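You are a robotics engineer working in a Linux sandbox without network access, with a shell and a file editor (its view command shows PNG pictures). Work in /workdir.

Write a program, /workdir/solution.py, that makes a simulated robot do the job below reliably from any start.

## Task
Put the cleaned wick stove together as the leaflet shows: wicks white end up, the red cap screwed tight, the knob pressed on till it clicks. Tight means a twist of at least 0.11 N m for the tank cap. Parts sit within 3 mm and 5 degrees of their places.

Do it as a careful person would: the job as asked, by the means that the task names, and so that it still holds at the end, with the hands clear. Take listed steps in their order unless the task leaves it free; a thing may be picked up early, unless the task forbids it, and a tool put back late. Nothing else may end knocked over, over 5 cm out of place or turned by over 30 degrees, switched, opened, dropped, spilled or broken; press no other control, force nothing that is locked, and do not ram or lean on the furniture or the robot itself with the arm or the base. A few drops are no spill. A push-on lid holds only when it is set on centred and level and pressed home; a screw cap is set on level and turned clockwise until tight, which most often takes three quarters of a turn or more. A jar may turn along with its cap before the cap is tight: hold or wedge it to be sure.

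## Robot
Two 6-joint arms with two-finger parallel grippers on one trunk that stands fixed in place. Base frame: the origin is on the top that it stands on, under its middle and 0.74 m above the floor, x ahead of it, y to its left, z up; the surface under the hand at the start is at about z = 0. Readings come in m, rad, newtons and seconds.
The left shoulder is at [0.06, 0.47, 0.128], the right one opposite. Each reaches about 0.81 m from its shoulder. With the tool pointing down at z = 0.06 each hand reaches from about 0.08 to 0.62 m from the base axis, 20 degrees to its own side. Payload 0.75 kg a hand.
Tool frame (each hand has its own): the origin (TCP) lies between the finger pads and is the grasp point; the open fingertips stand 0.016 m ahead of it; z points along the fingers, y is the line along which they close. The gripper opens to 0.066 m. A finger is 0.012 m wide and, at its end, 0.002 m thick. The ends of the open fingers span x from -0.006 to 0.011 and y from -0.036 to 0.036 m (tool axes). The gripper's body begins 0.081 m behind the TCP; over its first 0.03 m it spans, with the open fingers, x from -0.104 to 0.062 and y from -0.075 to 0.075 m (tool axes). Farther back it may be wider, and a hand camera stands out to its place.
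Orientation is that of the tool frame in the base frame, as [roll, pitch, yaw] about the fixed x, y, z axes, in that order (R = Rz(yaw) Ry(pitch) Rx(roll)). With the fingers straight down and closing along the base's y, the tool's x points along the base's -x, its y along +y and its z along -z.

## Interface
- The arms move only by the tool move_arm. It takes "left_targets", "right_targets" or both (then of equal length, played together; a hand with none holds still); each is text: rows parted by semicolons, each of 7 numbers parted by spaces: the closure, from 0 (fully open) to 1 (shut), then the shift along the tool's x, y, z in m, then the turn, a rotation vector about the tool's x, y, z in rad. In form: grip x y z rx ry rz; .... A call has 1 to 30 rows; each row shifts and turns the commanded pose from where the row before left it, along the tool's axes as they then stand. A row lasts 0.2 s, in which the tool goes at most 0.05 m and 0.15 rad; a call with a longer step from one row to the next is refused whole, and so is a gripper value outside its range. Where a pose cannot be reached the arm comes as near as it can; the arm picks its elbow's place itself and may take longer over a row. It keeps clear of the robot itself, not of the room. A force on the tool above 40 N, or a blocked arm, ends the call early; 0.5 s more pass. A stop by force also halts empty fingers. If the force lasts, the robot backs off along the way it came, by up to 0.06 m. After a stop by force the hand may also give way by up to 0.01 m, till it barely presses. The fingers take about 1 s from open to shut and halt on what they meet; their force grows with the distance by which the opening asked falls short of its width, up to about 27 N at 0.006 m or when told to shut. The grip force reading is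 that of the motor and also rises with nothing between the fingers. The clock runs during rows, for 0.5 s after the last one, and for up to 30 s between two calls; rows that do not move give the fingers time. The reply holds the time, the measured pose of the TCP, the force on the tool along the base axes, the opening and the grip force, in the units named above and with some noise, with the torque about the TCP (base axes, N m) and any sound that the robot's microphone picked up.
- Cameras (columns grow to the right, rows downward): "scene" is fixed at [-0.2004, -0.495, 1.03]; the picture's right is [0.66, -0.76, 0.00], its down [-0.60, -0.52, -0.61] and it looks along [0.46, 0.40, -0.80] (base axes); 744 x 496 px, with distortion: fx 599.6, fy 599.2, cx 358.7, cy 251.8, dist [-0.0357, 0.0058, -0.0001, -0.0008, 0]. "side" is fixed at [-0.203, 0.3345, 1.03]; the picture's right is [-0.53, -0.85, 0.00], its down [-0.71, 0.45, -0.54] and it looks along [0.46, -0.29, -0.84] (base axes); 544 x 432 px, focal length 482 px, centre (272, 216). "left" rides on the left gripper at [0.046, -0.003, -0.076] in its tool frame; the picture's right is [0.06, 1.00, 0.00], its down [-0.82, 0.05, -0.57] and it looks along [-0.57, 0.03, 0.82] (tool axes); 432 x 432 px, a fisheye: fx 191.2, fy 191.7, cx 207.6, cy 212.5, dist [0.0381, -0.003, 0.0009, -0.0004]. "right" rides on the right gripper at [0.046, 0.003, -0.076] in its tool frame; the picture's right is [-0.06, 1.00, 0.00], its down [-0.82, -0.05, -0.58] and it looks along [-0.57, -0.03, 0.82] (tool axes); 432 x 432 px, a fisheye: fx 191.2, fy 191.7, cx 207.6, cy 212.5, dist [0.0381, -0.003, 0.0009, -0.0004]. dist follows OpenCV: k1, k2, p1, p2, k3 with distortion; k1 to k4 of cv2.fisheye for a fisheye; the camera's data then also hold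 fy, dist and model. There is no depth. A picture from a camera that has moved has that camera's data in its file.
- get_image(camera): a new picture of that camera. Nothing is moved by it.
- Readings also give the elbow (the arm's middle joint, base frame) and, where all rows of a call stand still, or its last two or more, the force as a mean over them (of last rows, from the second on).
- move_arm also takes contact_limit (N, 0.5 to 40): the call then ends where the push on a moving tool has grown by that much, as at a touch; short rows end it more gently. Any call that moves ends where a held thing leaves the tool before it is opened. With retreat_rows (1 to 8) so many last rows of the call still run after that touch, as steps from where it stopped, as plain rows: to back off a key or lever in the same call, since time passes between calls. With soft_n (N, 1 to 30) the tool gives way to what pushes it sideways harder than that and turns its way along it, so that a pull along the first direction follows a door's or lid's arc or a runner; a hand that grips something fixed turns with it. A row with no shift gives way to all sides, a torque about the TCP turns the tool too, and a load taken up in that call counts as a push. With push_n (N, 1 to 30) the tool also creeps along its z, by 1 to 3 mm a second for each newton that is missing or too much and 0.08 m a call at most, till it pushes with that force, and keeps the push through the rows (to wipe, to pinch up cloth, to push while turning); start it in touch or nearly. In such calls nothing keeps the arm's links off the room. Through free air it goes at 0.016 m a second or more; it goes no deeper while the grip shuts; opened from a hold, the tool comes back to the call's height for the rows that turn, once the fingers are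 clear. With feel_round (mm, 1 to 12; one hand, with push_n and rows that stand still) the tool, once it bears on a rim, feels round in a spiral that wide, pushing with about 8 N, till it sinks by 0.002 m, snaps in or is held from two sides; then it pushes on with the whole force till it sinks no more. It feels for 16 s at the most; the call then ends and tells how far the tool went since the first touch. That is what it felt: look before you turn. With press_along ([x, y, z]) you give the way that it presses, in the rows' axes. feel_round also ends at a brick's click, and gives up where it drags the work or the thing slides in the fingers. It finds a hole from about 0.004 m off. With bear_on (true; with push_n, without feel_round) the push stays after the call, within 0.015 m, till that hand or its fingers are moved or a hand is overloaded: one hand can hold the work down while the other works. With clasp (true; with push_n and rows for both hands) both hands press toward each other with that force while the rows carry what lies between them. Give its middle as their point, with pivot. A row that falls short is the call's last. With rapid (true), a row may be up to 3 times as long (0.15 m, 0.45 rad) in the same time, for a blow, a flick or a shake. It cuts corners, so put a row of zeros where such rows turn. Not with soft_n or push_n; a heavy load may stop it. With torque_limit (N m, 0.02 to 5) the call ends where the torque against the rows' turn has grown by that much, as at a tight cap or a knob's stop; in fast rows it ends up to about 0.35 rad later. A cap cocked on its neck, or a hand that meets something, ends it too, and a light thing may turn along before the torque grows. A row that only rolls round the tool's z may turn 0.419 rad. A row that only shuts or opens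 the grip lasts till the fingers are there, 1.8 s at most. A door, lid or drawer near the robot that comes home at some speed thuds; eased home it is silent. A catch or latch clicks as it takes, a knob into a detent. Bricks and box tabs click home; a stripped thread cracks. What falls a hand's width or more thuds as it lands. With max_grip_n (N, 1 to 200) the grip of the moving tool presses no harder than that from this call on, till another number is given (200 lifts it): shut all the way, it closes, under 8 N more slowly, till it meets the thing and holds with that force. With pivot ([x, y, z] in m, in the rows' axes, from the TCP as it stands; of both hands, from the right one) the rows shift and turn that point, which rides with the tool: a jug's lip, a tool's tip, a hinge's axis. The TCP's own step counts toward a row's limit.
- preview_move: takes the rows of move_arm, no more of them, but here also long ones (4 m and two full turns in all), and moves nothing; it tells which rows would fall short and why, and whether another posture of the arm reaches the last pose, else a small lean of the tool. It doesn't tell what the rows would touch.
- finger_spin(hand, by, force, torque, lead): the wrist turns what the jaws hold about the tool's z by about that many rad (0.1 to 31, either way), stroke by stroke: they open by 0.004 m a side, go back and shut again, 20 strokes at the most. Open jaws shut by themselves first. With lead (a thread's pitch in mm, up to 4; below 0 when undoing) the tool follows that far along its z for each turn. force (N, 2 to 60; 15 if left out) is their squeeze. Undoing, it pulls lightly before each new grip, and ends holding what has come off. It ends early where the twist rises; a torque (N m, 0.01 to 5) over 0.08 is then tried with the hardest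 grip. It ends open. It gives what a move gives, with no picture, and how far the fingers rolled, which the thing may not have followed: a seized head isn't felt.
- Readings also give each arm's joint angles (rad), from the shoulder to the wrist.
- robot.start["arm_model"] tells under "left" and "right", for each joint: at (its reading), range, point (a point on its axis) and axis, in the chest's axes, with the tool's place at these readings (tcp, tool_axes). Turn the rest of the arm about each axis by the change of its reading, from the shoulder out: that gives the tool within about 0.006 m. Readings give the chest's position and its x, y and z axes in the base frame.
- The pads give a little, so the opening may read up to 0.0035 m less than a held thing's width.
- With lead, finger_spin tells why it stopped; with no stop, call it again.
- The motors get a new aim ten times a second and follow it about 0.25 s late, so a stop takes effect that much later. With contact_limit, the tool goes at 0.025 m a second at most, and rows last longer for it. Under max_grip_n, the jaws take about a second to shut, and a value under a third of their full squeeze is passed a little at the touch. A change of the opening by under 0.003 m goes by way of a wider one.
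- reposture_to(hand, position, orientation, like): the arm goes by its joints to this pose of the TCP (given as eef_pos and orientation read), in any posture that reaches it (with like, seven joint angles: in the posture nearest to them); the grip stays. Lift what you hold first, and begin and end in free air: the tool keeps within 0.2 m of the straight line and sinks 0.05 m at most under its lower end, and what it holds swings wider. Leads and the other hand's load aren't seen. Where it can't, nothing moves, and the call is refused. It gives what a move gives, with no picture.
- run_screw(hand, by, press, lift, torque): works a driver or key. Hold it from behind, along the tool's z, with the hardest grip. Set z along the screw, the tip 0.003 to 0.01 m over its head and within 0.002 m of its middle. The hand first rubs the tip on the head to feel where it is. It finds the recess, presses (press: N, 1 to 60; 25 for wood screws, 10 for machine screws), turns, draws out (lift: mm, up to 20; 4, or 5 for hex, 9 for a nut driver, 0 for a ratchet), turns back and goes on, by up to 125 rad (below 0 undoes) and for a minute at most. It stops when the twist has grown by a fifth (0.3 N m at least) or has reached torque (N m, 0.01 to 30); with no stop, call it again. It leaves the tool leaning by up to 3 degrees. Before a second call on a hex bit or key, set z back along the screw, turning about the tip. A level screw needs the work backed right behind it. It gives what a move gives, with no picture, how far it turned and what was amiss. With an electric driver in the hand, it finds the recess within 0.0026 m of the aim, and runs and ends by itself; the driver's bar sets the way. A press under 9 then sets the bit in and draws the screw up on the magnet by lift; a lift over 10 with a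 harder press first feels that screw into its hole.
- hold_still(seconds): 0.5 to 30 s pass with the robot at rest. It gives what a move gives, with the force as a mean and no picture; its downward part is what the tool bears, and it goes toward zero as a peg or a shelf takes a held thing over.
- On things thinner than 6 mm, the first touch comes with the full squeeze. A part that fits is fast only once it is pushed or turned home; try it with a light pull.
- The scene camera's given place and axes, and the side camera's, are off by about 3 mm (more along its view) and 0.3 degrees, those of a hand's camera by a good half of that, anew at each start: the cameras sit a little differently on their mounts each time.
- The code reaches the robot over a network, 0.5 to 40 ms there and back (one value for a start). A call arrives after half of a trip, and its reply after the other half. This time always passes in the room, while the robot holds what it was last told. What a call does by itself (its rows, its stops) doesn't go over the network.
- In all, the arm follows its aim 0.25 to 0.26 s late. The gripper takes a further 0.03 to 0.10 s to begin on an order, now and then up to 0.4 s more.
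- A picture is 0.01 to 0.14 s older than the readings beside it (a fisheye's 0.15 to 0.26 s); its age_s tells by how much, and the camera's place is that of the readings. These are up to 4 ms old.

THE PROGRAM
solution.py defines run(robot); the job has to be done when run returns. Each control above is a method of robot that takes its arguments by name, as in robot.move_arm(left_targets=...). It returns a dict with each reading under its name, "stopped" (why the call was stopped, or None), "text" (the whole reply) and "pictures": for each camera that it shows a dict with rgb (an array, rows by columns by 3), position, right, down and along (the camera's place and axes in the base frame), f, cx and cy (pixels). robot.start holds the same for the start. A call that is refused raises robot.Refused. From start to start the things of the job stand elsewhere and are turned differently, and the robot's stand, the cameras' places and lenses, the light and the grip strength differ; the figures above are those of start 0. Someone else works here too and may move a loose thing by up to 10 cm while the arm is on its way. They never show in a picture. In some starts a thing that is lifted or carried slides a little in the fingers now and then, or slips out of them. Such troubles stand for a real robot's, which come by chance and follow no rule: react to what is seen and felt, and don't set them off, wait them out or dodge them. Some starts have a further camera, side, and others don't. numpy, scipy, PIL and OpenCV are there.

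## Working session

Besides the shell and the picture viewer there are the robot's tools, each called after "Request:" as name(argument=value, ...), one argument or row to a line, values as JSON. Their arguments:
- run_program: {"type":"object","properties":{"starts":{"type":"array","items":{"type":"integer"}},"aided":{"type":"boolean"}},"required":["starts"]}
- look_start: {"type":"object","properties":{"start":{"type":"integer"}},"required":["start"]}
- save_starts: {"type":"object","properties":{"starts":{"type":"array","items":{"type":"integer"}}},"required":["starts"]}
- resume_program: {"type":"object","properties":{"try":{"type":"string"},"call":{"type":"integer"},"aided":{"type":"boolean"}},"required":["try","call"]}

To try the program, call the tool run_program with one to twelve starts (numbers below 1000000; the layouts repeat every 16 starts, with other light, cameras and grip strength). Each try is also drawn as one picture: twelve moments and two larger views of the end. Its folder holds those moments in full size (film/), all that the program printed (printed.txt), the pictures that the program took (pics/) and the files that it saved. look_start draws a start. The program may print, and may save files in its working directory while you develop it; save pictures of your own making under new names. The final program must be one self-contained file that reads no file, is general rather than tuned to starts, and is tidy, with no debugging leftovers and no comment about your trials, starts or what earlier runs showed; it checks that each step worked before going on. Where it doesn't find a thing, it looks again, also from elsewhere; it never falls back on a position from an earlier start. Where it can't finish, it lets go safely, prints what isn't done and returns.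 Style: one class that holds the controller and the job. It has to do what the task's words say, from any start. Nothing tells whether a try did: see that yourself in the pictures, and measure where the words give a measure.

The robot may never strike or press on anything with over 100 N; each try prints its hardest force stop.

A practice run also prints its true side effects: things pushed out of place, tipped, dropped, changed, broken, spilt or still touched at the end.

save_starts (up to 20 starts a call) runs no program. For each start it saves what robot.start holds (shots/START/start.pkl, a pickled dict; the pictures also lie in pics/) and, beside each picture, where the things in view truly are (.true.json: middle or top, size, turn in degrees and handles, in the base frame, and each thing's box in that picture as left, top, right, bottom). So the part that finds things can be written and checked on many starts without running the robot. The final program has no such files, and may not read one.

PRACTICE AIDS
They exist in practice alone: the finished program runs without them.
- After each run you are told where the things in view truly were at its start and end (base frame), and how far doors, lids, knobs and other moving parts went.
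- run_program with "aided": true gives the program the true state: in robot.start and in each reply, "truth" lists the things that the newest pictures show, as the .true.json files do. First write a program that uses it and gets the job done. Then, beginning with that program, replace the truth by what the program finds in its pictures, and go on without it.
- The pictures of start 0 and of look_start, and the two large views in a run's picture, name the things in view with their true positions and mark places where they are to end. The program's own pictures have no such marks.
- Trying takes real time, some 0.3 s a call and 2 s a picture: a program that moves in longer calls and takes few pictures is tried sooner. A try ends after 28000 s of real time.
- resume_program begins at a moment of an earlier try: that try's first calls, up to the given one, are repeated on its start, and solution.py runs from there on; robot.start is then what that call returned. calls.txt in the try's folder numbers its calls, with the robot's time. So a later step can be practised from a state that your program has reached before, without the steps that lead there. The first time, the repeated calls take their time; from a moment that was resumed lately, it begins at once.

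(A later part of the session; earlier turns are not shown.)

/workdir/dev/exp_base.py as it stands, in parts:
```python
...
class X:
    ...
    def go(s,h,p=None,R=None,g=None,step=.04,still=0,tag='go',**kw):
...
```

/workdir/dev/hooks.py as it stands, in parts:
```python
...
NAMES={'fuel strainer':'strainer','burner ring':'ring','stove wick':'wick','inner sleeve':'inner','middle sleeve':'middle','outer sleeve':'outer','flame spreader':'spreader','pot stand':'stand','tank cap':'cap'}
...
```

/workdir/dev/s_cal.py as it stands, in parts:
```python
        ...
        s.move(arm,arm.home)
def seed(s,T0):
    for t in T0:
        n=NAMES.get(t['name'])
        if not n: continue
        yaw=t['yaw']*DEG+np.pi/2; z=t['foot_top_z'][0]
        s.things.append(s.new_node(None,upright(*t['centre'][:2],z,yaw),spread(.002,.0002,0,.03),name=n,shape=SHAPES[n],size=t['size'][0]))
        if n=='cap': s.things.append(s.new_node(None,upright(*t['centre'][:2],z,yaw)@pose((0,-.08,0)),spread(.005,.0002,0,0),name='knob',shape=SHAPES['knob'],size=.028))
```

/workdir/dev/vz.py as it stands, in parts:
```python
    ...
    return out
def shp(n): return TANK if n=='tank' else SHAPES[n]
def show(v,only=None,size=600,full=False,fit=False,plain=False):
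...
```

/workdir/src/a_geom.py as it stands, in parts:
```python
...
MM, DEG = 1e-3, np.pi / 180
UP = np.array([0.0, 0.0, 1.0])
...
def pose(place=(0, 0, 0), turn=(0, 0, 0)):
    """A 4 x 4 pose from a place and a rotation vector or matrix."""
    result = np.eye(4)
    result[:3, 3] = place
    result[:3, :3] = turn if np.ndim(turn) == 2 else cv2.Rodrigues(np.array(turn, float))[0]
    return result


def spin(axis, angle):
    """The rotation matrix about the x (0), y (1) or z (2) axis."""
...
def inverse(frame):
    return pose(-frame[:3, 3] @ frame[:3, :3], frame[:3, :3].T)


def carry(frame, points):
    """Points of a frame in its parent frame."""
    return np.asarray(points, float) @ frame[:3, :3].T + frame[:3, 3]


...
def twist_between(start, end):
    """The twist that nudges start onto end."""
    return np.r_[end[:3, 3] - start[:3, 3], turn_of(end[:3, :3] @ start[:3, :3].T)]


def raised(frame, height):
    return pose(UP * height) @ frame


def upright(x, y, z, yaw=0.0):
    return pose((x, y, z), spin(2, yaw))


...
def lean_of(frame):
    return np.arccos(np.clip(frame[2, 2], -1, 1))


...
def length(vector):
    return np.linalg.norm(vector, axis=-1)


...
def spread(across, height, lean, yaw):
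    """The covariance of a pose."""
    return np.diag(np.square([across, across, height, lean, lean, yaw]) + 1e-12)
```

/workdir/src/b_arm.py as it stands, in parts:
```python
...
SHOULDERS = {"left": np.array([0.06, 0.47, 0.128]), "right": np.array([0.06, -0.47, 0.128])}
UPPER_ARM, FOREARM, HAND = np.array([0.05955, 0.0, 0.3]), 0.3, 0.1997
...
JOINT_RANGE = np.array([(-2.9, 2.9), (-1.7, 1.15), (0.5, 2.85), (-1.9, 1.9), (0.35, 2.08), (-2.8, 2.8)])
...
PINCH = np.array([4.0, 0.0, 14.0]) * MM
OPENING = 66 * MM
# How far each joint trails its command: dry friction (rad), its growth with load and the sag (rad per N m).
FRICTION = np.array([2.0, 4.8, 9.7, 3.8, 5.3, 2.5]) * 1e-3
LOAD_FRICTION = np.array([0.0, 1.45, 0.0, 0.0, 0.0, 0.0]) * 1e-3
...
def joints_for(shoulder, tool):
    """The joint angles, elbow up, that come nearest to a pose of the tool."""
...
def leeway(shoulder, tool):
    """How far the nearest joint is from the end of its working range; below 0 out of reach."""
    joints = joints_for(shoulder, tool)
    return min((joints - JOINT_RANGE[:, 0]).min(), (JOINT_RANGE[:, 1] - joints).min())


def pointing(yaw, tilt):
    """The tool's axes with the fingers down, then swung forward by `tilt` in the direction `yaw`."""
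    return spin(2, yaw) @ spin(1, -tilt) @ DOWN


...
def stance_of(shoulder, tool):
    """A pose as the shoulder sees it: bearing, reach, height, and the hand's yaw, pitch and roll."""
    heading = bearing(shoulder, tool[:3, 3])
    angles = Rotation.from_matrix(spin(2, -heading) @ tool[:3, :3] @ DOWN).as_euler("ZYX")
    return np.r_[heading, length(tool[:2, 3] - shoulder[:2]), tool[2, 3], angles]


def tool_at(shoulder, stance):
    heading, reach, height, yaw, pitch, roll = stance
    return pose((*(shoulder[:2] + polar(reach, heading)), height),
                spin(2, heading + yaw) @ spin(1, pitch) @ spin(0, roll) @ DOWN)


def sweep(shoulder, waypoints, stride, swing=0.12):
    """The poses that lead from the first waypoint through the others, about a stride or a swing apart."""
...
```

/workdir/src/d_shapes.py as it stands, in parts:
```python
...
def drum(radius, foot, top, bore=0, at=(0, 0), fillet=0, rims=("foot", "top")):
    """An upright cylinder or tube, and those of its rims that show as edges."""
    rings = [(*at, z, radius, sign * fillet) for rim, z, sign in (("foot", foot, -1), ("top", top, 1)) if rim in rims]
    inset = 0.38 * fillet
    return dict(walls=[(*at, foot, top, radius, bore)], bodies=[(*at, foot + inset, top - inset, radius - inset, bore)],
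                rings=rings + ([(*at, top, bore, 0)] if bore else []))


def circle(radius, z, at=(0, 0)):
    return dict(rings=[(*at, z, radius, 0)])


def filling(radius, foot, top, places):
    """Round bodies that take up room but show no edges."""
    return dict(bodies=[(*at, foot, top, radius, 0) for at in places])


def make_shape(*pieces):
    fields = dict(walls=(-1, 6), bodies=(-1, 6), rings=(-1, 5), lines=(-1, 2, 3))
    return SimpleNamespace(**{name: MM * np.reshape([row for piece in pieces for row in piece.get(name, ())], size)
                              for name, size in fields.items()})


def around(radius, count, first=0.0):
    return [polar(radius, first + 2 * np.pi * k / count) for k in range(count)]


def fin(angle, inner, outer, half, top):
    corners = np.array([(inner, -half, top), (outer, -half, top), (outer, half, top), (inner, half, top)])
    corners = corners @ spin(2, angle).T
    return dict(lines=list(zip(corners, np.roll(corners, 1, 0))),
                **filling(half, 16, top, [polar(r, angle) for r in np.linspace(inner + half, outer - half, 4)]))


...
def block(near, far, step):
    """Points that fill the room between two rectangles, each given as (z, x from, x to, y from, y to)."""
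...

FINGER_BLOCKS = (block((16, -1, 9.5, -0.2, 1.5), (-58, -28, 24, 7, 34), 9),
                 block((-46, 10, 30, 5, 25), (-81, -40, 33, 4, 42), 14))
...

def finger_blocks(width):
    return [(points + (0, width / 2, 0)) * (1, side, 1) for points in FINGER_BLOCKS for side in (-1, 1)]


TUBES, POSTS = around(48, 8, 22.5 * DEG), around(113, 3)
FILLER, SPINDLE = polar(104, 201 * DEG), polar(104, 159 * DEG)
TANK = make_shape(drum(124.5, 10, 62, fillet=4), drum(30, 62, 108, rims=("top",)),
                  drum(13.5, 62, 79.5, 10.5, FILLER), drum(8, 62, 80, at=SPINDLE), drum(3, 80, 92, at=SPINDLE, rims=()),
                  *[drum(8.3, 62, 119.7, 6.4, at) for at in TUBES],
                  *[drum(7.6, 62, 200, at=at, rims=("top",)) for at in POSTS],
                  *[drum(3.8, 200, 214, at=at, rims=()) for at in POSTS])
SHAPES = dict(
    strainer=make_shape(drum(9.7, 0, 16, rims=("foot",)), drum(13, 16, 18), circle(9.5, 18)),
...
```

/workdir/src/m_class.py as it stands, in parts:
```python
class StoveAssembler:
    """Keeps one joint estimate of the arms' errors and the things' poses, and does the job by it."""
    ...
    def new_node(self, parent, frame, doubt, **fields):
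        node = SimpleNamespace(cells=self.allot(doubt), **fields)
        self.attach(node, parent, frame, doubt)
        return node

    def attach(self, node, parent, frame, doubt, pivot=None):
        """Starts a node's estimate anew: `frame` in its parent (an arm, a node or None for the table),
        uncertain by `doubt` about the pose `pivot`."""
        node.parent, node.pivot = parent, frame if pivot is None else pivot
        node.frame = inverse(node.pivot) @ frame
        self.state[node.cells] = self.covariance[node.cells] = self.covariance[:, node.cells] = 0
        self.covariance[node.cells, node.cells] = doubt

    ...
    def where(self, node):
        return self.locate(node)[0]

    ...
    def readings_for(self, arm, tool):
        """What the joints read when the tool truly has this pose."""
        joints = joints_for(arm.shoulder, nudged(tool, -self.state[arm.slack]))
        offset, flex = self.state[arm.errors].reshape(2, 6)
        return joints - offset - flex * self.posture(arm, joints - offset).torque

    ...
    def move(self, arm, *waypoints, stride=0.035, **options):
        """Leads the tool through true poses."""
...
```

View /workdir/v/a.png

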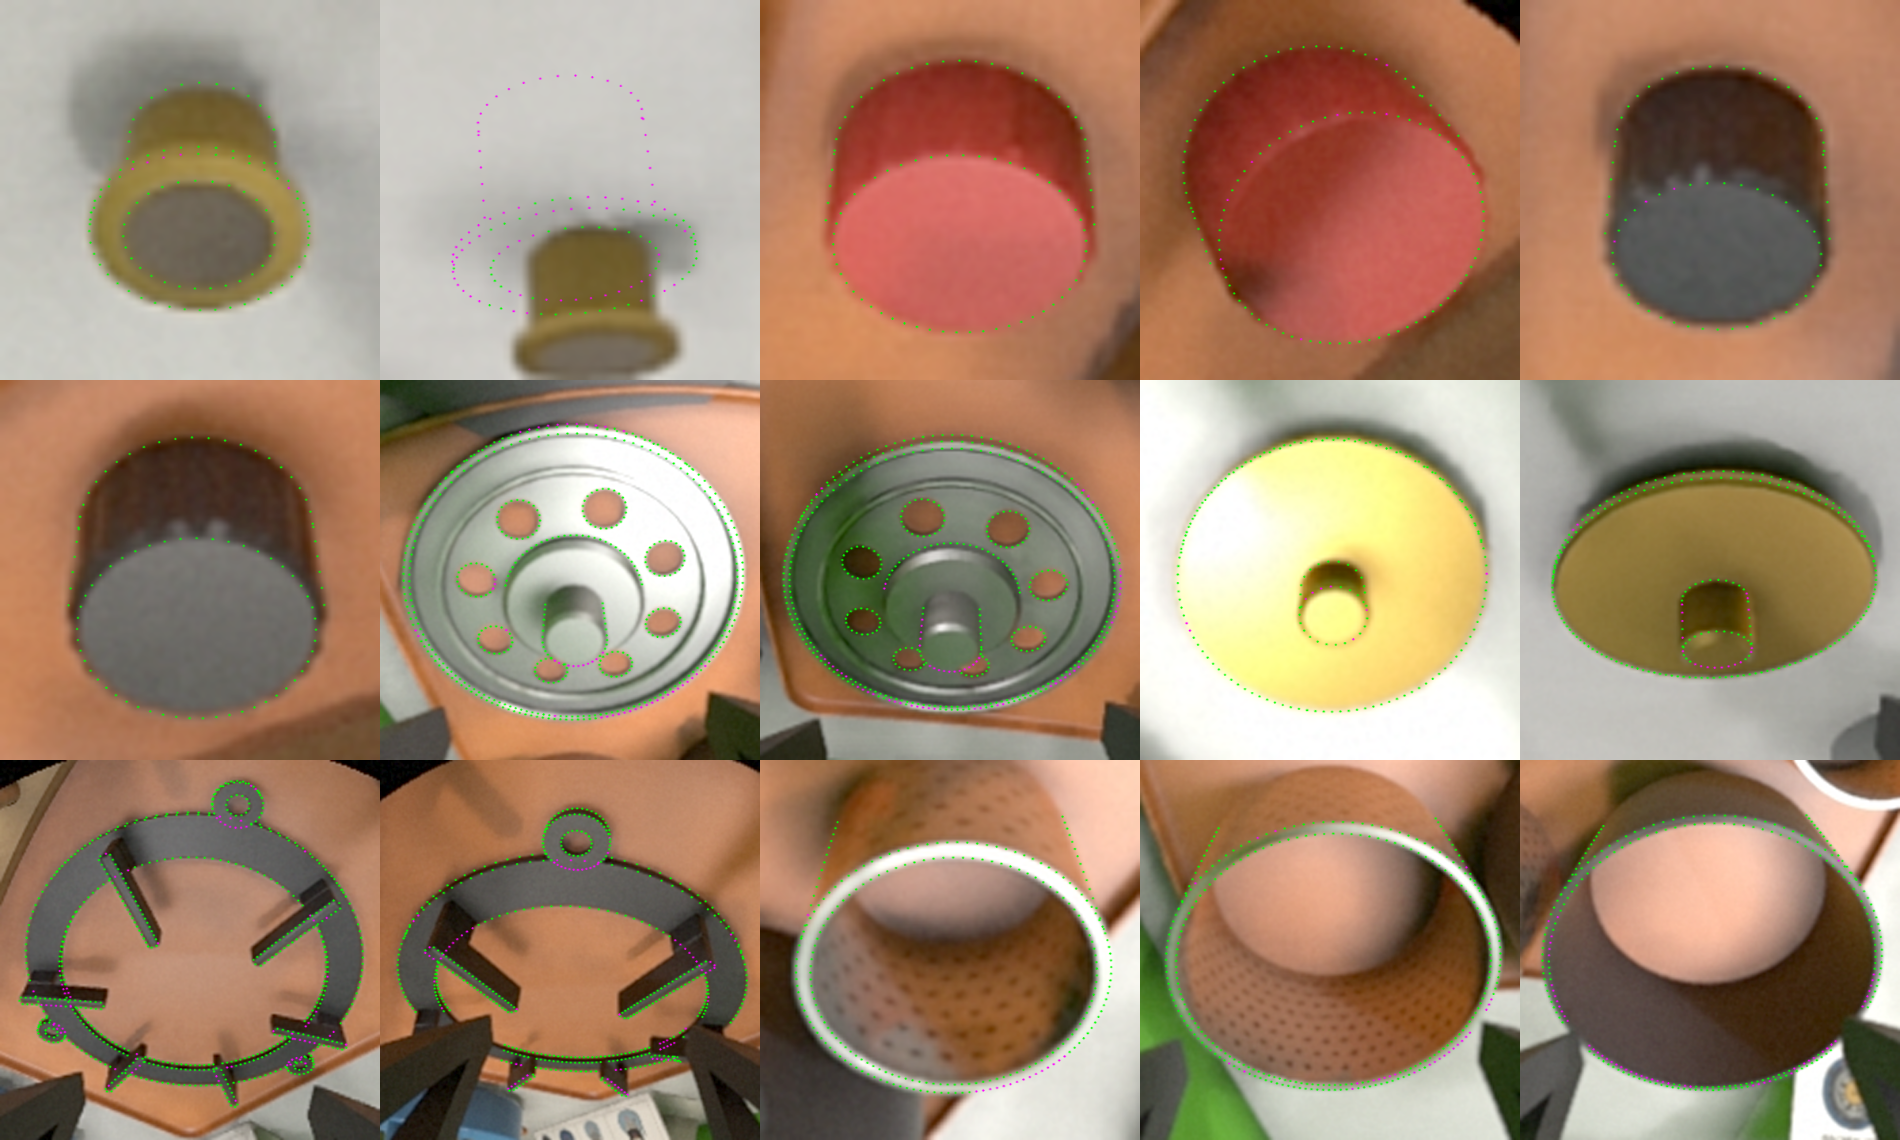

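```bash
cd /workdir && python3 - <<'E'
s=open('src/d_shapes.py').read()
a=s.index('FINGER_BLOCKS ='); b=s.index('def finger_blocks')
s=s[:a]+'''FINGER_BLOCKS = (block((16, -1, 9.5, -0.2, 1.5), (-58, -28, 24, 6, 30), 13),
                 block((-46, 10, 30, 5, 25), (-81, -24, 30, 4, 26), 20))
HAND_BODY = np.vstack([block((-81, -22, 20, -75, 75), (-106, -22, 20, -75, 75), 15),
                       block((-70, 46, 62, -9, 9), (-100, 20, 62, -9, 9), 19),
                       block((-100, -104, -40, -22, 22), (-135, -104, -40, -22, 22), 18),
                       block((-120, -32, 32, -32, 32), (-220, -32, 32, -32, 32), 33)])


'''+s[b:]
s=s[:s.index('SHAPES = dict(')]+'''

def kind(shape, seats, entry, grip, width, mass, tilts, offset=0, turns=0, squeeze=27, short=0):
    """What is known of a part: its places on the tank, the height of its foot where it enters them, the
    height, width and distance from its axis at which it is held, the tilts of the hand that suit it, the
    number of turns that leave it the same (0: round), and how far above its place it is let go."""
    return dict(shape=shape, seats=[pose(MM * np.array(seat)) for seat in seats], entry=(entry - seats[0][2]) * MM,
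                grip=grip * MM, width=width * MM, mass=mass, tilts=DEG * np.array(tilts), offset=offset * MM,
                turns=turns, squeeze=squeeze, short=short * MM,
                size=2 * shape.bodies[:, 4].max(), height=shape.rings[:, 2].max())


SMALL = (-15, 0, 10, 20, 30)
KINDS = dict(
    strainer=kind(make_shape(drum(9.2, 0, 16.5, rims=("foot",)), drum(13, 16.5, 18), circle(9, 18)),
                  [(*FILLER, 63)], entry=79.5, grip=15.5, width=26, mass=0.01, tilts=SMALL, squeeze=12, short=6),
    knob=kind(make_shape(drum(14, 0, 20.7, rims=("foot",)), circle(12.9, 21.7)),
              [(*SPINDLE, 80)], entry=92, grip=11, width=28, mass=0.01, tilts=SMALL),
    cap=kind(make_shape(drum(18, 0, 17, rims=("foot",)), circle(16.7, 18)),
             [(*FILLER, 68)], entry=81, grip=9, width=36, mass=0.01, tilts=SMALL),
    ring=kind(make_shape(drum(82, 0, 8.5, 79.1), filling(82, 0, 3.5, [(0, 0)]), drum(33.5, 3.7, 9, rims=("foot",)),
                         drum(13.5, 9, 40, fillet=1, rims=("top",)), *[circle(9.2, 3.7, at) for at in TUBES]),
              [(0, 0, 108)], entry=119.7, grip=24, width=27, mass=0.15, tilts=(0, 10, 20), turns=8),
    wick=kind(make_shape(drum(5.5, 0, 68, fillet=1)),
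              [(*at, 62) for at in TUBES], entry=119.7, grip=58, width=11, mass=0.005,
              tilts=(0, 10, 20, 25, 30, 35, 40, 45), squeeze=15, short=10),
    inner=kind(make_shape(drum(37.5, 0, 70, 34.1, rims=("top",))),
               [(0, 0, 111.5)], entry=117, grip=56, width=3.3, mass=0.07, tilts=(0, 10), offset=35.8),
    spreader=kind(make_shape(drum(33, 0, 8.5, rims=()), drum(40, 8.5, 10.5), drum(8.1, 10.5, 26.5)),
                  [(0, 0, 173)], entry=181.5, grip=19, width=16, mass=0.05, tilts=(0, 10, 20)),
    middle=kind(make_shape(drum(61.5, 0, 85, 58, rims=("top",))),
                [(0, 0, 111.5)], entry=119.7, grip=67, width=3.3, mass=0.12, tilts=(0, 10), offset=59.8),
    outer=kind(make_shape(drum(77.5, 0, 100, 74.5), circle(74.5, 0)),
               [(0, 0, 111.5)], entry=116.5, grip=82, width=3, mass=0.18, tilts=(0, 10), offset=76),
    stand=kind(make_shape(drum(106, 0, 4.8, 84.3), circle(84.3, 0), *[drum(11, 0, 4.8, 5, at) for at in POSTS],
                          *[fin((30 + 60 * k) * DEG, 51, 102.4, 2.6, 32) for k in range(6)]),
               [(0, 0, 200)], entry=216, grip=24, width=51.5, mass=0.2, tilts=(20, 25, 30, 35, 40, 45),
               offset=76.7, turns=3))

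# The robot's own mast and shoulders, and the planes (normal, offset) of table, side wall and leaflet.
FIXTURES = np.array([(0, 0, 0, 0.11, 0.047, 0), (0, 0, 0, 0.9, 0.025, 0),
                     *[(x, y, 0, top, radius, 0) for x, y, _ in SHOULDERS.values()
                       for top, radius in ((0.015, 0.105), (0.17, 0.06))]])
BOUNDS = np.array([(0, 0, 1, -0.002), (0, 1, 0, 0.625), (-0.87, 0, 0.49, 0.485)])


def standing(shape, frame):
    """A shape's bodies in the base frame."""
    x, y, foot, top, radius, bore = shape.bodies.T
    ends = carry(frame, [np.c_[x, y, foot], np.c_[x, y, top]])
    sway = radius * np.sin(lean_of(frame))
    return np.c_[ends.mean(0)[:, :2], ends[..., 2].min(0) - sway, ends[..., 2].max(0) + sway,
                 radius + length((ends[1] - ends[0])[:, :2]) / 2, bore]


def skin(shape):
    """Points spread over a shape's bodies."""
    return np.array([(x + dx, y + dy, z) for x, y, foot, top, radius, _ in shape.bodies
                     for z in np.linspace(foot, top, int((top - foot) / 0.025) + 1)
                     for dx, dy in around(radius, int(radius / 0.003) + 2)])


def crowding(points, margins, bodies):
    """0 where all points keep their margin from all bodies and bounds; 1 more for each one touched."""
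    low, high = points.min(0) - margins.max(), points.max(0) + margins.max()
    x, y, foot, top, radius, _ = bodies.T
    near = ((np.c_[x + radius, y + radius, top] > low) & (np.c_[x - radius, y - radius, foot] < high)).all(1)
    x, y, foot, top, radius, bore = bodies[near].T
    out = np.hypot(points[:, :1] - x, points[:, 1:2] - y)
    across = np.maximum(out - radius, np.where(bore > 0, bore - out, -1))
    along = np.maximum(points[:, 2:] - top, foot - points[:, 2:])
    gaps = np.where((across > 0) & (along > 0), np.hypot(across, along), np.maximum(across, along))
    gaps = np.c_[gaps, points @ BOUNDS[:, :3].T + BOUNDS[:, 3]]
    return np.square(np.clip(1 - (gaps / margins[:, None]).min(0), 0, 2)).sum()
'''
open('src/d_shapes.py','w').write(s)
s=open('src/b_arm.py').read()
s=s.replace("FRICTION = np.array([2.0, 4.8, 9.7, 3.8, 5.3, 2.5])","FRICTION = np.array([2.0, 4.0, 8.7, 3.5, 5.0, 1.7])")
open('src/b_arm.py','w').write(s)
s=open('dev/vz.py').read().replace("SHAPES[n]","KINDS[n]['shape'] if n in KINDS else make_shape(filling(17,0,22,[(0,0)]),circle(7,22))")
open('dev/vz.py','w').write(s)
E
cat > src/n_plan.py <<'E'

    # ------------------------------------------------------------ planning

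    def obstacles(self, arm, *ignored, other_hand=True):
        bodies = [FIXTURES] + [standing(thing.shape, self.where(thing)) for thing in self.things
                               if thing is not arm.held and not any(thing is one for one in ignored)]
        if other_hand:
            tool = self.where(self.other(arm))
            bodies += [[(x, y, z - half, z + half, radius, 0)] for back, half, radius in
                       ((0.02, 0.04, 0.055), (0.1, 0.06, 0.09), (0.2, 0.05, 0.05))
                       for x, y, z in [carry(tool, -back * UP)]]
        return np.vstack(bodies)

    def other(self, arm):
        return self.left if arm is self.right else self.right

    def hull(self, width, cargo=None):
        """Points on the hand and what it carries, and the room that each of them should have."""
        points = np.vstack([HAND_BODY, *finger_blocks(width)])
        if cargo is None:
            return points, np.interp(points[:, 2], (-0.08, 0.016), (0.018, 0.004))
        return np.vstack([points, cargo]), np.full(len(points) + len(cargo), 0.022)

    def strain(self, arm, tool, hull, bodies):
        """How ill a pose suits the arm: 0 with room all round, about 1 at a touch or out of reach."""
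        joints = self.readings_for(arm, tool)
        slack = min((joints - JOINT_RANGE[:, 0]).min(), (JOINT_RANGE[:, 1] - joints).min())
        crook = arm.shoulder + spin(2, joints[0]) @ spin(1, joints[1]) @ (UPPER_ARM * UP) - (0, 0.03, 0)
        return (crowding(np.vstack([carry(tool, hull[0]), crook]), np.r_[hull[1], 0.03], bodies)
                + np.clip(0.3 - slack / 0.15, 0, 3) ** 2)

    def lifted(self, arm, tool, height):
        """The pose raised towards a height, as far as the arm reaches."""
        for rise in np.arange(height - tool[2, 3], 0, -0.005):
            if joints_for(arm.shoulder, raised(tool, rise))[2] > 0.45 and leeway(arm.shoulder, raised(tool, rise)) > -0.06:
                return raised(tool, rise)
        return tool

    def travel(self, arm, goal):
        """Goes to a pose over or round whatever stands in the way."""
        start, bodies, cargo = self.where(arm), self.obstacles(arm), np.zeros((0, 3))
        if arm.held:
            cargo = carry(inverse(start) @ self.where(arm.held), skin(arm.held.shape))
        hull = self.hull(arm.width, cargo)
        routes = [[goal]]
        for height in max(start[2, 3], goal[2, 3]) + np.array([0, 0.03, 0.06, 0.1, 0.14, 0.18]):
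            ends = self.lifted(arm, start, height), self.lifted(arm, goal, height)
            routes.append([*ends, goal])
            near, far = sorted((stance_of(arm.shoulder, end) for end in ends), key=lambda stance: stance[1])
            if far[1] > 0.45 and far[1] - near[1] > 0.08:
                for back, aside in ((0.04, -0.12), (0.04, 0.12), (0.11, -0.13), (0.11, 0.13)):
                    detour = self.lifted(arm, tool_at(arm.shoulder, far + (aside, -back, 0, 0, 0, 0)), height)
                    routes.append([ends[0], detour, ends[1], goal])
        best, least = None, np.inf
        for route in routes:
            poses = sweep(arm.shoulder, [start, *route], 0.02)
            cost = 0.004 * len(poses)
            for tool in poses[:-1]:
                if cost < least and min(length(twist_between(tool, end)) for end in (start, goal)) > 5 * MM:
                    cost += self.strain(arm, tool, hull, bodies)
            if cost < least:
                best, least = route, cost
        self.route_cost = least
        return self.move(arm, *best, stride=0.025 if arm.held else 0.035)

    def viewpoint(self, arm, target, distance, yaws, tilts, ahead=12 * DEG):
        """The best of some poses that show the hand's camera a target beside the fingertips; earlier ones
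        are preferred. Gives it with its strain."""
        hull, bodies = self.hull(arm.width, np.zeros((0, 3))), self.obstacles(arm)
        aim = np.array([0.046, 0, -0.076]) + distance * spin(1, -ahead) @ UP
        tools = [pose(target - pointing(yaw, tilt) @ aim, pointing(yaw, tilt)) for yaw in yaws for tilt in tilts]
        strains = [self.strain(arm, tool, hull, bodies) + 0.005 * k for k, tool in enumerate(tools)]
        return tools[np.argmin(strains)], min(strains)

    def plan(self, part, seat):
        """Chooses the arm, its hold on a part, and the part's turn at its seat, with most room at both ends."""
        start, end = self.where(part), self.where(self.tank) @ seat
        count = 6 if part.turns and part.offset else 24
        yaws, best = np.arange(count) * 2 * np.pi / count, SimpleNamespace(cost=np.inf)
        fitting = np.subtract.outer(range(count), range(count)) % (count // (part.turns or count)) == 0
        wide, narrow = self.hull(min(part.width + 16 * MM, OPENING)), self.hull(part.width + 8 * MM)
        for arm in self.arms:
            bodies = self.obstacles(arm, part, other_hand=False)

            def cost(tool, hull, rise):
                if min(leeway(arm.shoulder, raised(tool, up)) for up in (0, rise)) < -0.05:
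                    return np.inf
                stance = stance_of(arm.shoulder, tool)
                return (self.strain(arm, tool, hull, bodies) + self.strain(arm, raised(tool, rise), hull, bodies)
                        + 0.03 * stance[3] ** 2 + 0.2 * stance[4] ** 2 + 0.3 * stance[1])

            for tilt in part.tilts:
                for offset in {part.offset, -part.offset}:
                    holds = [upright(0, 0, 0, yaw) @ pose((0, offset, part.grip), pointing(0, tilt)) @ pose(-PINCH)
                             for yaw in yaws]
                    taking = [cost(start @ hold, wide, part.height - part.grip + 0.03) for hold in holds]
                    if min(taking) >= best.cost:
                        continue
                    placing = [cost(raised(end @ hold, part.short), narrow, part.entry - part.short + 0.02)
                               for hold in holds]
                    costs = np.where(fitting, np.add.outer(taking, placing), np.inf)
                    i, j = np.unravel_index(costs.argmin(), costs.shape)
                    if costs[i, j] < best.cost:
                        best = SimpleNamespace(cost=costs[i, j], arm=arm, hold=holds[i], tilt=tilt,
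                                               seat=seat @ upright(0, 0, 0, yaws[j] - yaws[i]))
        return best
E
cat > dev/offline.py <<'E'
from vz import *
import json,time
exec(open('/workdir/dev/hooks.py').read().split('class Spy')[0])
exec(open('/workdir/dev/s_cal.py').read())
def world(i):
    st=pickle.load(open(f'/workdir/shots/{i}/start.pkl','rb')); s=StoveAssembler(SimpleNamespace(start=st))
    s.tank=s.new_node(None,upright(.335,-.075,0),spread(.005,0,0,.02),name='tank',shape=TANK,size=.25); s.things.append(s.tank)
    seed(s,truth(i)); return s
def truth(i):
    T={}
    for f in glob.glob(f'/workdir/shots/{i}/pics/*.true.json'):
        for t in json.load(open(f))['things']: T[t['name'],tuple(t['centre'])]=t
    return list(T.values())
if __name__=='__main__':
  for i in map(int,sys.argv[1:]):
    s=world(i)
    for name,K in KINDS.items():
        parts=sorted([t for t in s.things if t.name==name],key=lambda t:s.where(t)[1,3])
        seats=sorted(K['seats'],key=lambda S:-length((s.where(s.tank)@S)[:3,3]-s.left.shoulder))
        for t,S in zip(parts,seats):
            t0=time.time(); p=s.plan(t,S)
            if p.cost==np.inf: print(name,'NONE'); continue
            a=s.where(t)@p.hold; b=s.where(s.tank)@p.seat@p.hold; B=s.obstacles(p.arm,t,other_hand=False)
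            f=lambda T:f"{T[:3,3]/MM} yaw {stance_of(p.arm.shoulder,T)[3]/DEG:.0f}"
            print(i,name,p.arm.name,f'cost {p.cost:.2f} tilt {p.tilt/DEG:.0f}',f(a),'%.2f'%s.strain(p.arm,a,s.hull(t.width+.016),B),f(b),'%.2f'%s.strain(p.arm,raised(b,t.short),s.hull(t.width+.008),B),f'{time.time()-t0:.1f}s')
            s.attach(t,s.tank,p.seat,spread(0,0,0,0))
E
python3 - <<'E'
s=open('/workdir/dev/s_cal.py').read()
s=s[:s.index('def seed')]+'''def seed(s,T0):
    for t in T0:
        n=NAMES.get(t['name'])
        if not n: continue
        F=upright(*t['centre'][:2],t['foot_top_z'][0],t['yaw']*DEG+np.pi/2)
        if n=='stand': F=F@pose((-.008,0,0))
        s.things.append(s.new_node(None,F,spread(.003,.0003,0,.03*(n in('ring','stand'))),name=n,**KINDS[n]))
        if n=='wick': s.things.append(s.new_node(None,F,spread(0,0,0,0),name='rack',shape=make_shape(filling(17,0,22,[(0,0)]))))
        if n=='cap': s.things.append(s.new_node(None,F@pose((0,-.08,0)),spread(.004,.0003,0,0),name='knob',**KINDS['knob']))
'''
open('/workdir/dev/s_cal.py','w').write(s)
E
cd dev && python3 offline.py 3
```

```text
Traceback (most recent call last):
  File "/workdir/dev/offline.py", line 1, in <module>
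    from vz import *
  File "/workdir/dev/vz.py", line 2, in <module>
    for f in sorted(glob.glob('/workdir/src/*.py')): exec(compile(open(f).read(),f,'exec'))
                                                          ~~~~~~~^^^^^^^^^^^^^^^^^^^^^^^^^
  File "/workdir/src/n_plan.py", line 4
    def obstacles(self, arm, *ignored, other_hand=True):
IndentationError: unexpected indent
```

```bash
cd /workdir && ls -la src dev runs && cat src/a_geom.py src/b_arm.py
```

```text
dev:
total 584
drwxr-xr-x 2 agent agent   4096 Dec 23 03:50 .
drwxr-xr-x 9 agent agent   4096 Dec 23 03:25 ..
-rw-r--r-- 1 agent agent    619 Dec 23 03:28 arm1.py
-rw-r--r-- 1 agent agent   1903 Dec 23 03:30 arm2.py
-rw-r--r-- 1 agent agent   3516 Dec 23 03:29 ba.py
-rw-r--r-- 1 agent agent    520 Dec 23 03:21 ba0.npy
-rw-r--r-- 1 agent agent   2199 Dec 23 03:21 ba0.py
-rw-r--r-- 1 agent agent    486 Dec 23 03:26 ba1.py
-rw-r--r-- 1 agent agent   1574 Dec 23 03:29 ba2.py
-rw-r--r-- 1 agent agent   2312 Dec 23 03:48 ba3.py
-rw-r--r-- 1 agent agent    284 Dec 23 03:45 build.py
-rw-r--r-- 1 agent agent   2483 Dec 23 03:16 cam.py
-rw-r--r-- 1 agent agent   3495 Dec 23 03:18 exp_base.py
-rw-r--r-- 1 agent agent   1592 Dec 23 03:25 fing0.py
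-rw-r--r-- 1 agent agent   1784 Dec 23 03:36 fing1.py
-rw-r--r-- 1 agent agent   1150 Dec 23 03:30 fr.py
-rw-r--r-- 1 agent agent    841 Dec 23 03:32 fr2.py
-rw-r--r-- 1 agent agent    785 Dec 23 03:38 fr3.py
-rw-r--r-- 1 agent agent    502 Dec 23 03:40 fr4.py
-rw-r--r-- 1 agent agent   1158 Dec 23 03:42 fr5.py
-rw-r--r-- 1 agent agent   3253 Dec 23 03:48 hooks.py
-rw-r--r-- 1 agent agent    923 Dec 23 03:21 lg.py
-rw-r--r-- 1 agent agent    854 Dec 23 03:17 mont.py
-rw-r--r-- 1 agent agent   1522 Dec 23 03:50 offline.py
-rw-r--r-- 1 agent agent   1381 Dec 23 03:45 s1.py
-rw-r--r-- 1 agent agent   1985 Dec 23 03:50 s_cal.py
-rw-r--r-- 1 agent agent    393 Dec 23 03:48 sv.py
-rw-r--r-- 1 agent agent    476 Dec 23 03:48 t.py
-rw-r--r-- 1 agent agent 476689 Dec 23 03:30 tankobs.pkl
-rw-r--r-- 1 agent agent   3232 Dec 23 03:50 vz.py

runs:
total 84
drwxr-xr-x 21 agent agent 4096 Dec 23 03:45 .
drwxr-xr-x  9 agent agent 4096 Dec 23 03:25 ..
drwxr-xr-x  3 agent agent 4096 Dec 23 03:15 002_start7
drwxr-xr-x  4 agent agent 4096 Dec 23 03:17 003_start0
drwxr-xr-x  4 agent agent 4096 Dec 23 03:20 004_start0
drwxr-xr-x  4 agent agent 4096 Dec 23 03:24 005_start0
drwxr-xr-x  4 agent agent 4096 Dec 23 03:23 005_start1
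drwxr-xr-x  4 agent agent 4096 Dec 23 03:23 005_start2
drwxr-xr-x  4 agent agent 4096 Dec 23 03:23 005_start3
drwxr-xr-x  4 agent agent 4096 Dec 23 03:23 005_start4
drwxr-xr-x  4 agent agent 4096 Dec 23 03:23 005_start5
drwxr-xr-x  4 agent agent 4096 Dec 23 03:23 005_start6
drwxr-xr-x  4 agent agent 4096 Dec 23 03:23 005_start7
drwxr-xr-x  4 agent agent 4096 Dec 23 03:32 006_start1
drwxr-xr-x  4 agent agent 4096 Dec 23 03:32 006_start4
drwxr-xr-x  4 agent agent 4096 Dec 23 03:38 007_start0
drwxr-xr-x  4 agent agent 4096 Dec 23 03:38 007_start3
drwxr-xr-x  4 agent agent 4096 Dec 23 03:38 007_start5
drwxr-xr-x  4 agent agent 4096 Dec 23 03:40 008_start0
drwxr-xr-x  4 agent agent 4096 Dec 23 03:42 009_start0
drwxr-xr-x  4 agent agent 4096 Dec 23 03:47 010_start3

src:
total 64
drwxr-xr-x 2 agent agent  4096 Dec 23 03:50 .
drwxr-xr-x 9 agent agent  4096 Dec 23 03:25 ..
-rw-r--r-- 1 agent agent  2572 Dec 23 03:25 a_geom.py
-rw-r--r-- 1 agent agent  4527 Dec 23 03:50 b_arm.py
-rw-r--r-- 1 agent agent  9967 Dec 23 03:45 c_vision.py
-rw-r--r-- 1 agent agent  8719 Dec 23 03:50 d_shapes.py
-rw-r--r-- 1 agent agent 10552 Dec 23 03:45 m_class.py
-rw-r--r-- 1 agent agent  6431 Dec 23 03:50 n_plan.py
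"""Put the wick stove together as its leaflet shows, guided by the two hand cameras."""
from types import SimpleNamespace

import cv2
import numpy as np
from scipy import ndimage
from scipy.spatial.transform import Rotation

MM, DEG = 1e-3, np.pi / 180
UP = np.array([0.0, 0.0, 1.0])


# ---------------------------------------------------------------- poses

def pose(place=(0, 0, 0), turn=(0, 0, 0)):
    """A 4 x 4 pose from a place and a rotation vector or matrix."""
    result = np.eye(4)
    result[:3, 3] = place
    result[:3, :3] = turn if np.ndim(turn) == 2 else cv2.Rodrigues(np.array(turn, float))[0]
    return result


def spin(axis, angle):
    """The rotation matrix about the x (0), y (1) or z (2) axis."""
    result = np.eye(3)
    a, b = (axis + 1) % 3, (axis + 2) % 3
    result[a, a] = result[b, b] = np.cos(angle)
    result[b, a] = np.sin(angle)
    result[a, b] = -result[b, a]
    return result


def turn_of(matrix):
    return Rotation.from_matrix(matrix[:3, :3]).as_rotvec()


def inverse(frame):
    return pose(-frame[:3, 3] @ frame[:3, :3], frame[:3, :3].T)


def carry(frame, points):
    """Points of a frame in its parent frame."""
    return np.asarray(points, float) @ frame[:3, :3].T + frame[:3, 3]


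def nudged(frame, twist):
    """The pose shifted, and turned about its own origin, along the base axes."""
    return pose(frame[:3, 3] + twist[:3], pose(turn=twist[3:])[:3, :3] @ frame[:3, :3])


def twist_between(start, end):
    """The twist that nudges start onto end."""
    return np.r_[end[:3, 3] - start[:3, 3], turn_of(end[:3, :3] @ start[:3, :3].T)]


def raised(frame, height):
    return pose(UP * height) @ frame


def upright(x, y, z, yaw=0.0):
    return pose((x, y, z), spin(2, yaw))


def yaw_of(frame):
    return np.arctan2(frame[1, 0], frame[0, 0])


def lean_of(frame):
    return np.arccos(np.clip(frame[2, 2], -1, 1))


def polar(radius, angle):
    return radius * np.cos(angle), radius * np.sin(angle)


def wrapped(angle, period=2 * np.pi):
    return (angle + period / 2) % period - period / 2


def length(vector):
    return np.linalg.norm(vector, axis=-1)


def unit(vector):
    return vector / np.maximum(length(vector), 1e-12)[..., None]


def lever(arm):
    """Maps a twist about one point to the same motion about the point `arm` away from it."""
    result = np.eye(6)
    result[:3, 3:] = np.cross(np.eye(3), arm).T
    return result


def spread(across, height, lean, yaw):
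    """The covariance of a pose."""
    return np.diag(np.square([across, across, height, lean, lean, yaw]) + 1e-12)



# ---------------------------------------------------------------- arms

SHOULDERS = {"left": np.array([0.06, 0.47, 0.128]), "right": np.array([0.06, -0.47, 0.128])}
UPPER_ARM, FOREARM, HAND = np.array([0.05955, 0.0, 0.3]), 0.3, 0.1997
LINKS = ((2, 0 * UP), (1, UPPER_ARM), (1, FOREARM * UP), (2, 0 * UP), (1, 0 * UP), (2, HAND * UP))
JOINT_RANGE = np.array([(-2.9, 2.9), (-1.7, 1.15), (0.5, 2.85), (-1.9, 1.9), (0.35, 2.08), (-2.8, 2.8)])
DOWN = np.diag([-1.0, 1.0, -1.0])
PINCH = np.array([4.0, 0.0, 14.0]) * MM
OPENING = 66 * MM

# How far each joint trails its command: dry friction (rad), its growth with load and the sag (rad per N m).
FRICTION = np.array([2.0, 4.0, 8.7, 3.5, 5.0, 1.7]) * 1e-3
LOAD_FRICTION = np.array([0.0, 1.45, 0.0, 0.0, 0.0, 0.0]) * 1e-3
SAG = np.array([0.0, 3.0, 2.3, 12.0, 8.0, 0.0]) * 1e-3

# How far an arm may be from its readings: joint offsets, flex per N m, and a rest that changes with posture.
JOINT_DOUBT = np.array([1.5, 1.5, 1.5, 3.0, 3.0, 3.0]) * DEG
FLEX_DOUBT = np.array([0.01, 4.0, 4.0, 20.0, 20.0, 10.0]) * 1e-3
SLACK = spread(0.6 * MM, 0.6 * MM, 0.15 * DEG, 0.15 * DEG)


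def chain(shoulder, joints, load=0.0):
    """The tool's pose at these joint angles, its slopes by them, and gravity's torque on each joint."""
    place, turn, points, axes = shoulder, np.eye(3), np.zeros((6, 3)), np.zeros((6, 3))
    for k, (axis, link) in enumerate(LINKS):
        points[k], axes[k] = place, turn[:, axis]
        turn = turn @ spin(axis, joints[k])
        place = place + turn @ link
    moment = np.zeros((6, 3))
    for borne_by, mass, centre in ((2, 0.8, points[1:3].mean(0)), (3, 0.7, points[2:4].mean(0)),
                                   (6, 0.8, points[4] + turn @ (-0.012, 0, 0.08)), (6, load, place)):
        moment[:borne_by] += 9.81 * mass * (centre - points[:borne_by])
    return SimpleNamespace(tool=pose(place, turn), slopes=np.r_[np.cross(axes, place - points).T, axes.T],
                           torque=axes[:, 1] * moment[:, 0] - axes[:, 0] * moment[:, 1])


def joints_for(shoulder, tool):
    """The joint angles, elbow up, that come nearest to a pose of the tool."""
    wrist = tool[:3, 3] - HAND * tool[:3, 2] - shoulder
    upper, crook = length(UPPER_ARM), np.arctan2(UPPER_ARM[0], UPPER_ARM[2])
    bend = np.arccos(np.clip((wrist @ wrist - upper ** 2 - FOREARM ** 2) / (2 * upper * FOREARM), -1, 0.99))
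    waist = np.arctan2(wrist[1], wrist[0])
    lift = np.arctan2(length(wrist[:2]), wrist[2]) - np.arctan2(FOREARM * np.sin(bend), upper + FOREARM * np.cos(bend))
    rest = (spin(2, waist) @ spin(1, lift + bend)).T @ tool[:3, :3]
    return np.array([waist, lift - crook, bend + crook, np.arctan2(rest[1, 2], rest[0, 2]),
                     np.arccos(np.clip(rest[2, 2], -1, 1)), np.arctan2(rest[2, 1], -rest[2, 0])])


def leeway(shoulder, tool):
    """How far the nearest joint is from the end of its working range; below 0 out of reach."""
    joints = joints_for(shoulder, tool)
    return min((joints - JOINT_RANGE[:, 0]).min(), (JOINT_RANGE[:, 1] - joints).min())


def pointing(yaw, tilt):
    """The tool's axes with the fingers down, then swung forward by `tilt` in the direction `yaw`."""
    return spin(2, yaw) @ spin(1, -tilt) @ DOWN


def bearing(start, end):
    return np.arctan2(end[1] - start[1], end[0] - start[0])


def stance_of(shoulder, tool):
    """A pose as the shoulder sees it: bearing, reach, height, and the hand's yaw, pitch and roll."""
    heading = bearing(shoulder, tool[:3, 3])
    angles = Rotation.from_matrix(spin(2, -heading) @ tool[:3, :3] @ DOWN).as_euler("ZYX")
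    return np.r_[heading, length(tool[:2, 3] - shoulder[:2]), tool[2, 3], angles]


def tool_at(shoulder, stance):
    heading, reach, height, yaw, pitch, roll = stance
    return pose((*(shoulder[:2] + polar(reach, heading)), height),
                spin(2, heading + yaw) @ spin(1, pitch) @ spin(0, roll) @ DOWN)


def sweep(shoulder, waypoints, stride, swing=0.12):
    """The poses that lead from the first waypoint through the others, about a stride or a swing apart."""
    poses = []
    for start, end in zip(waypoints, waypoints[1:]):
        first, last = stance_of(shoulder, start), stance_of(shoulder, end)
        change = last - first
        way = length(change[:3] * (max(first[1], last[1]), 1, 1))
        turn = length(change[3:] + (change[0], 0, 0))
        count = int(max(way / stride, turn / swing)) + 1
        poses += [tool_at(shoulder, first + change * k / count) for k in range(1, count + 1)]
    return poses
```

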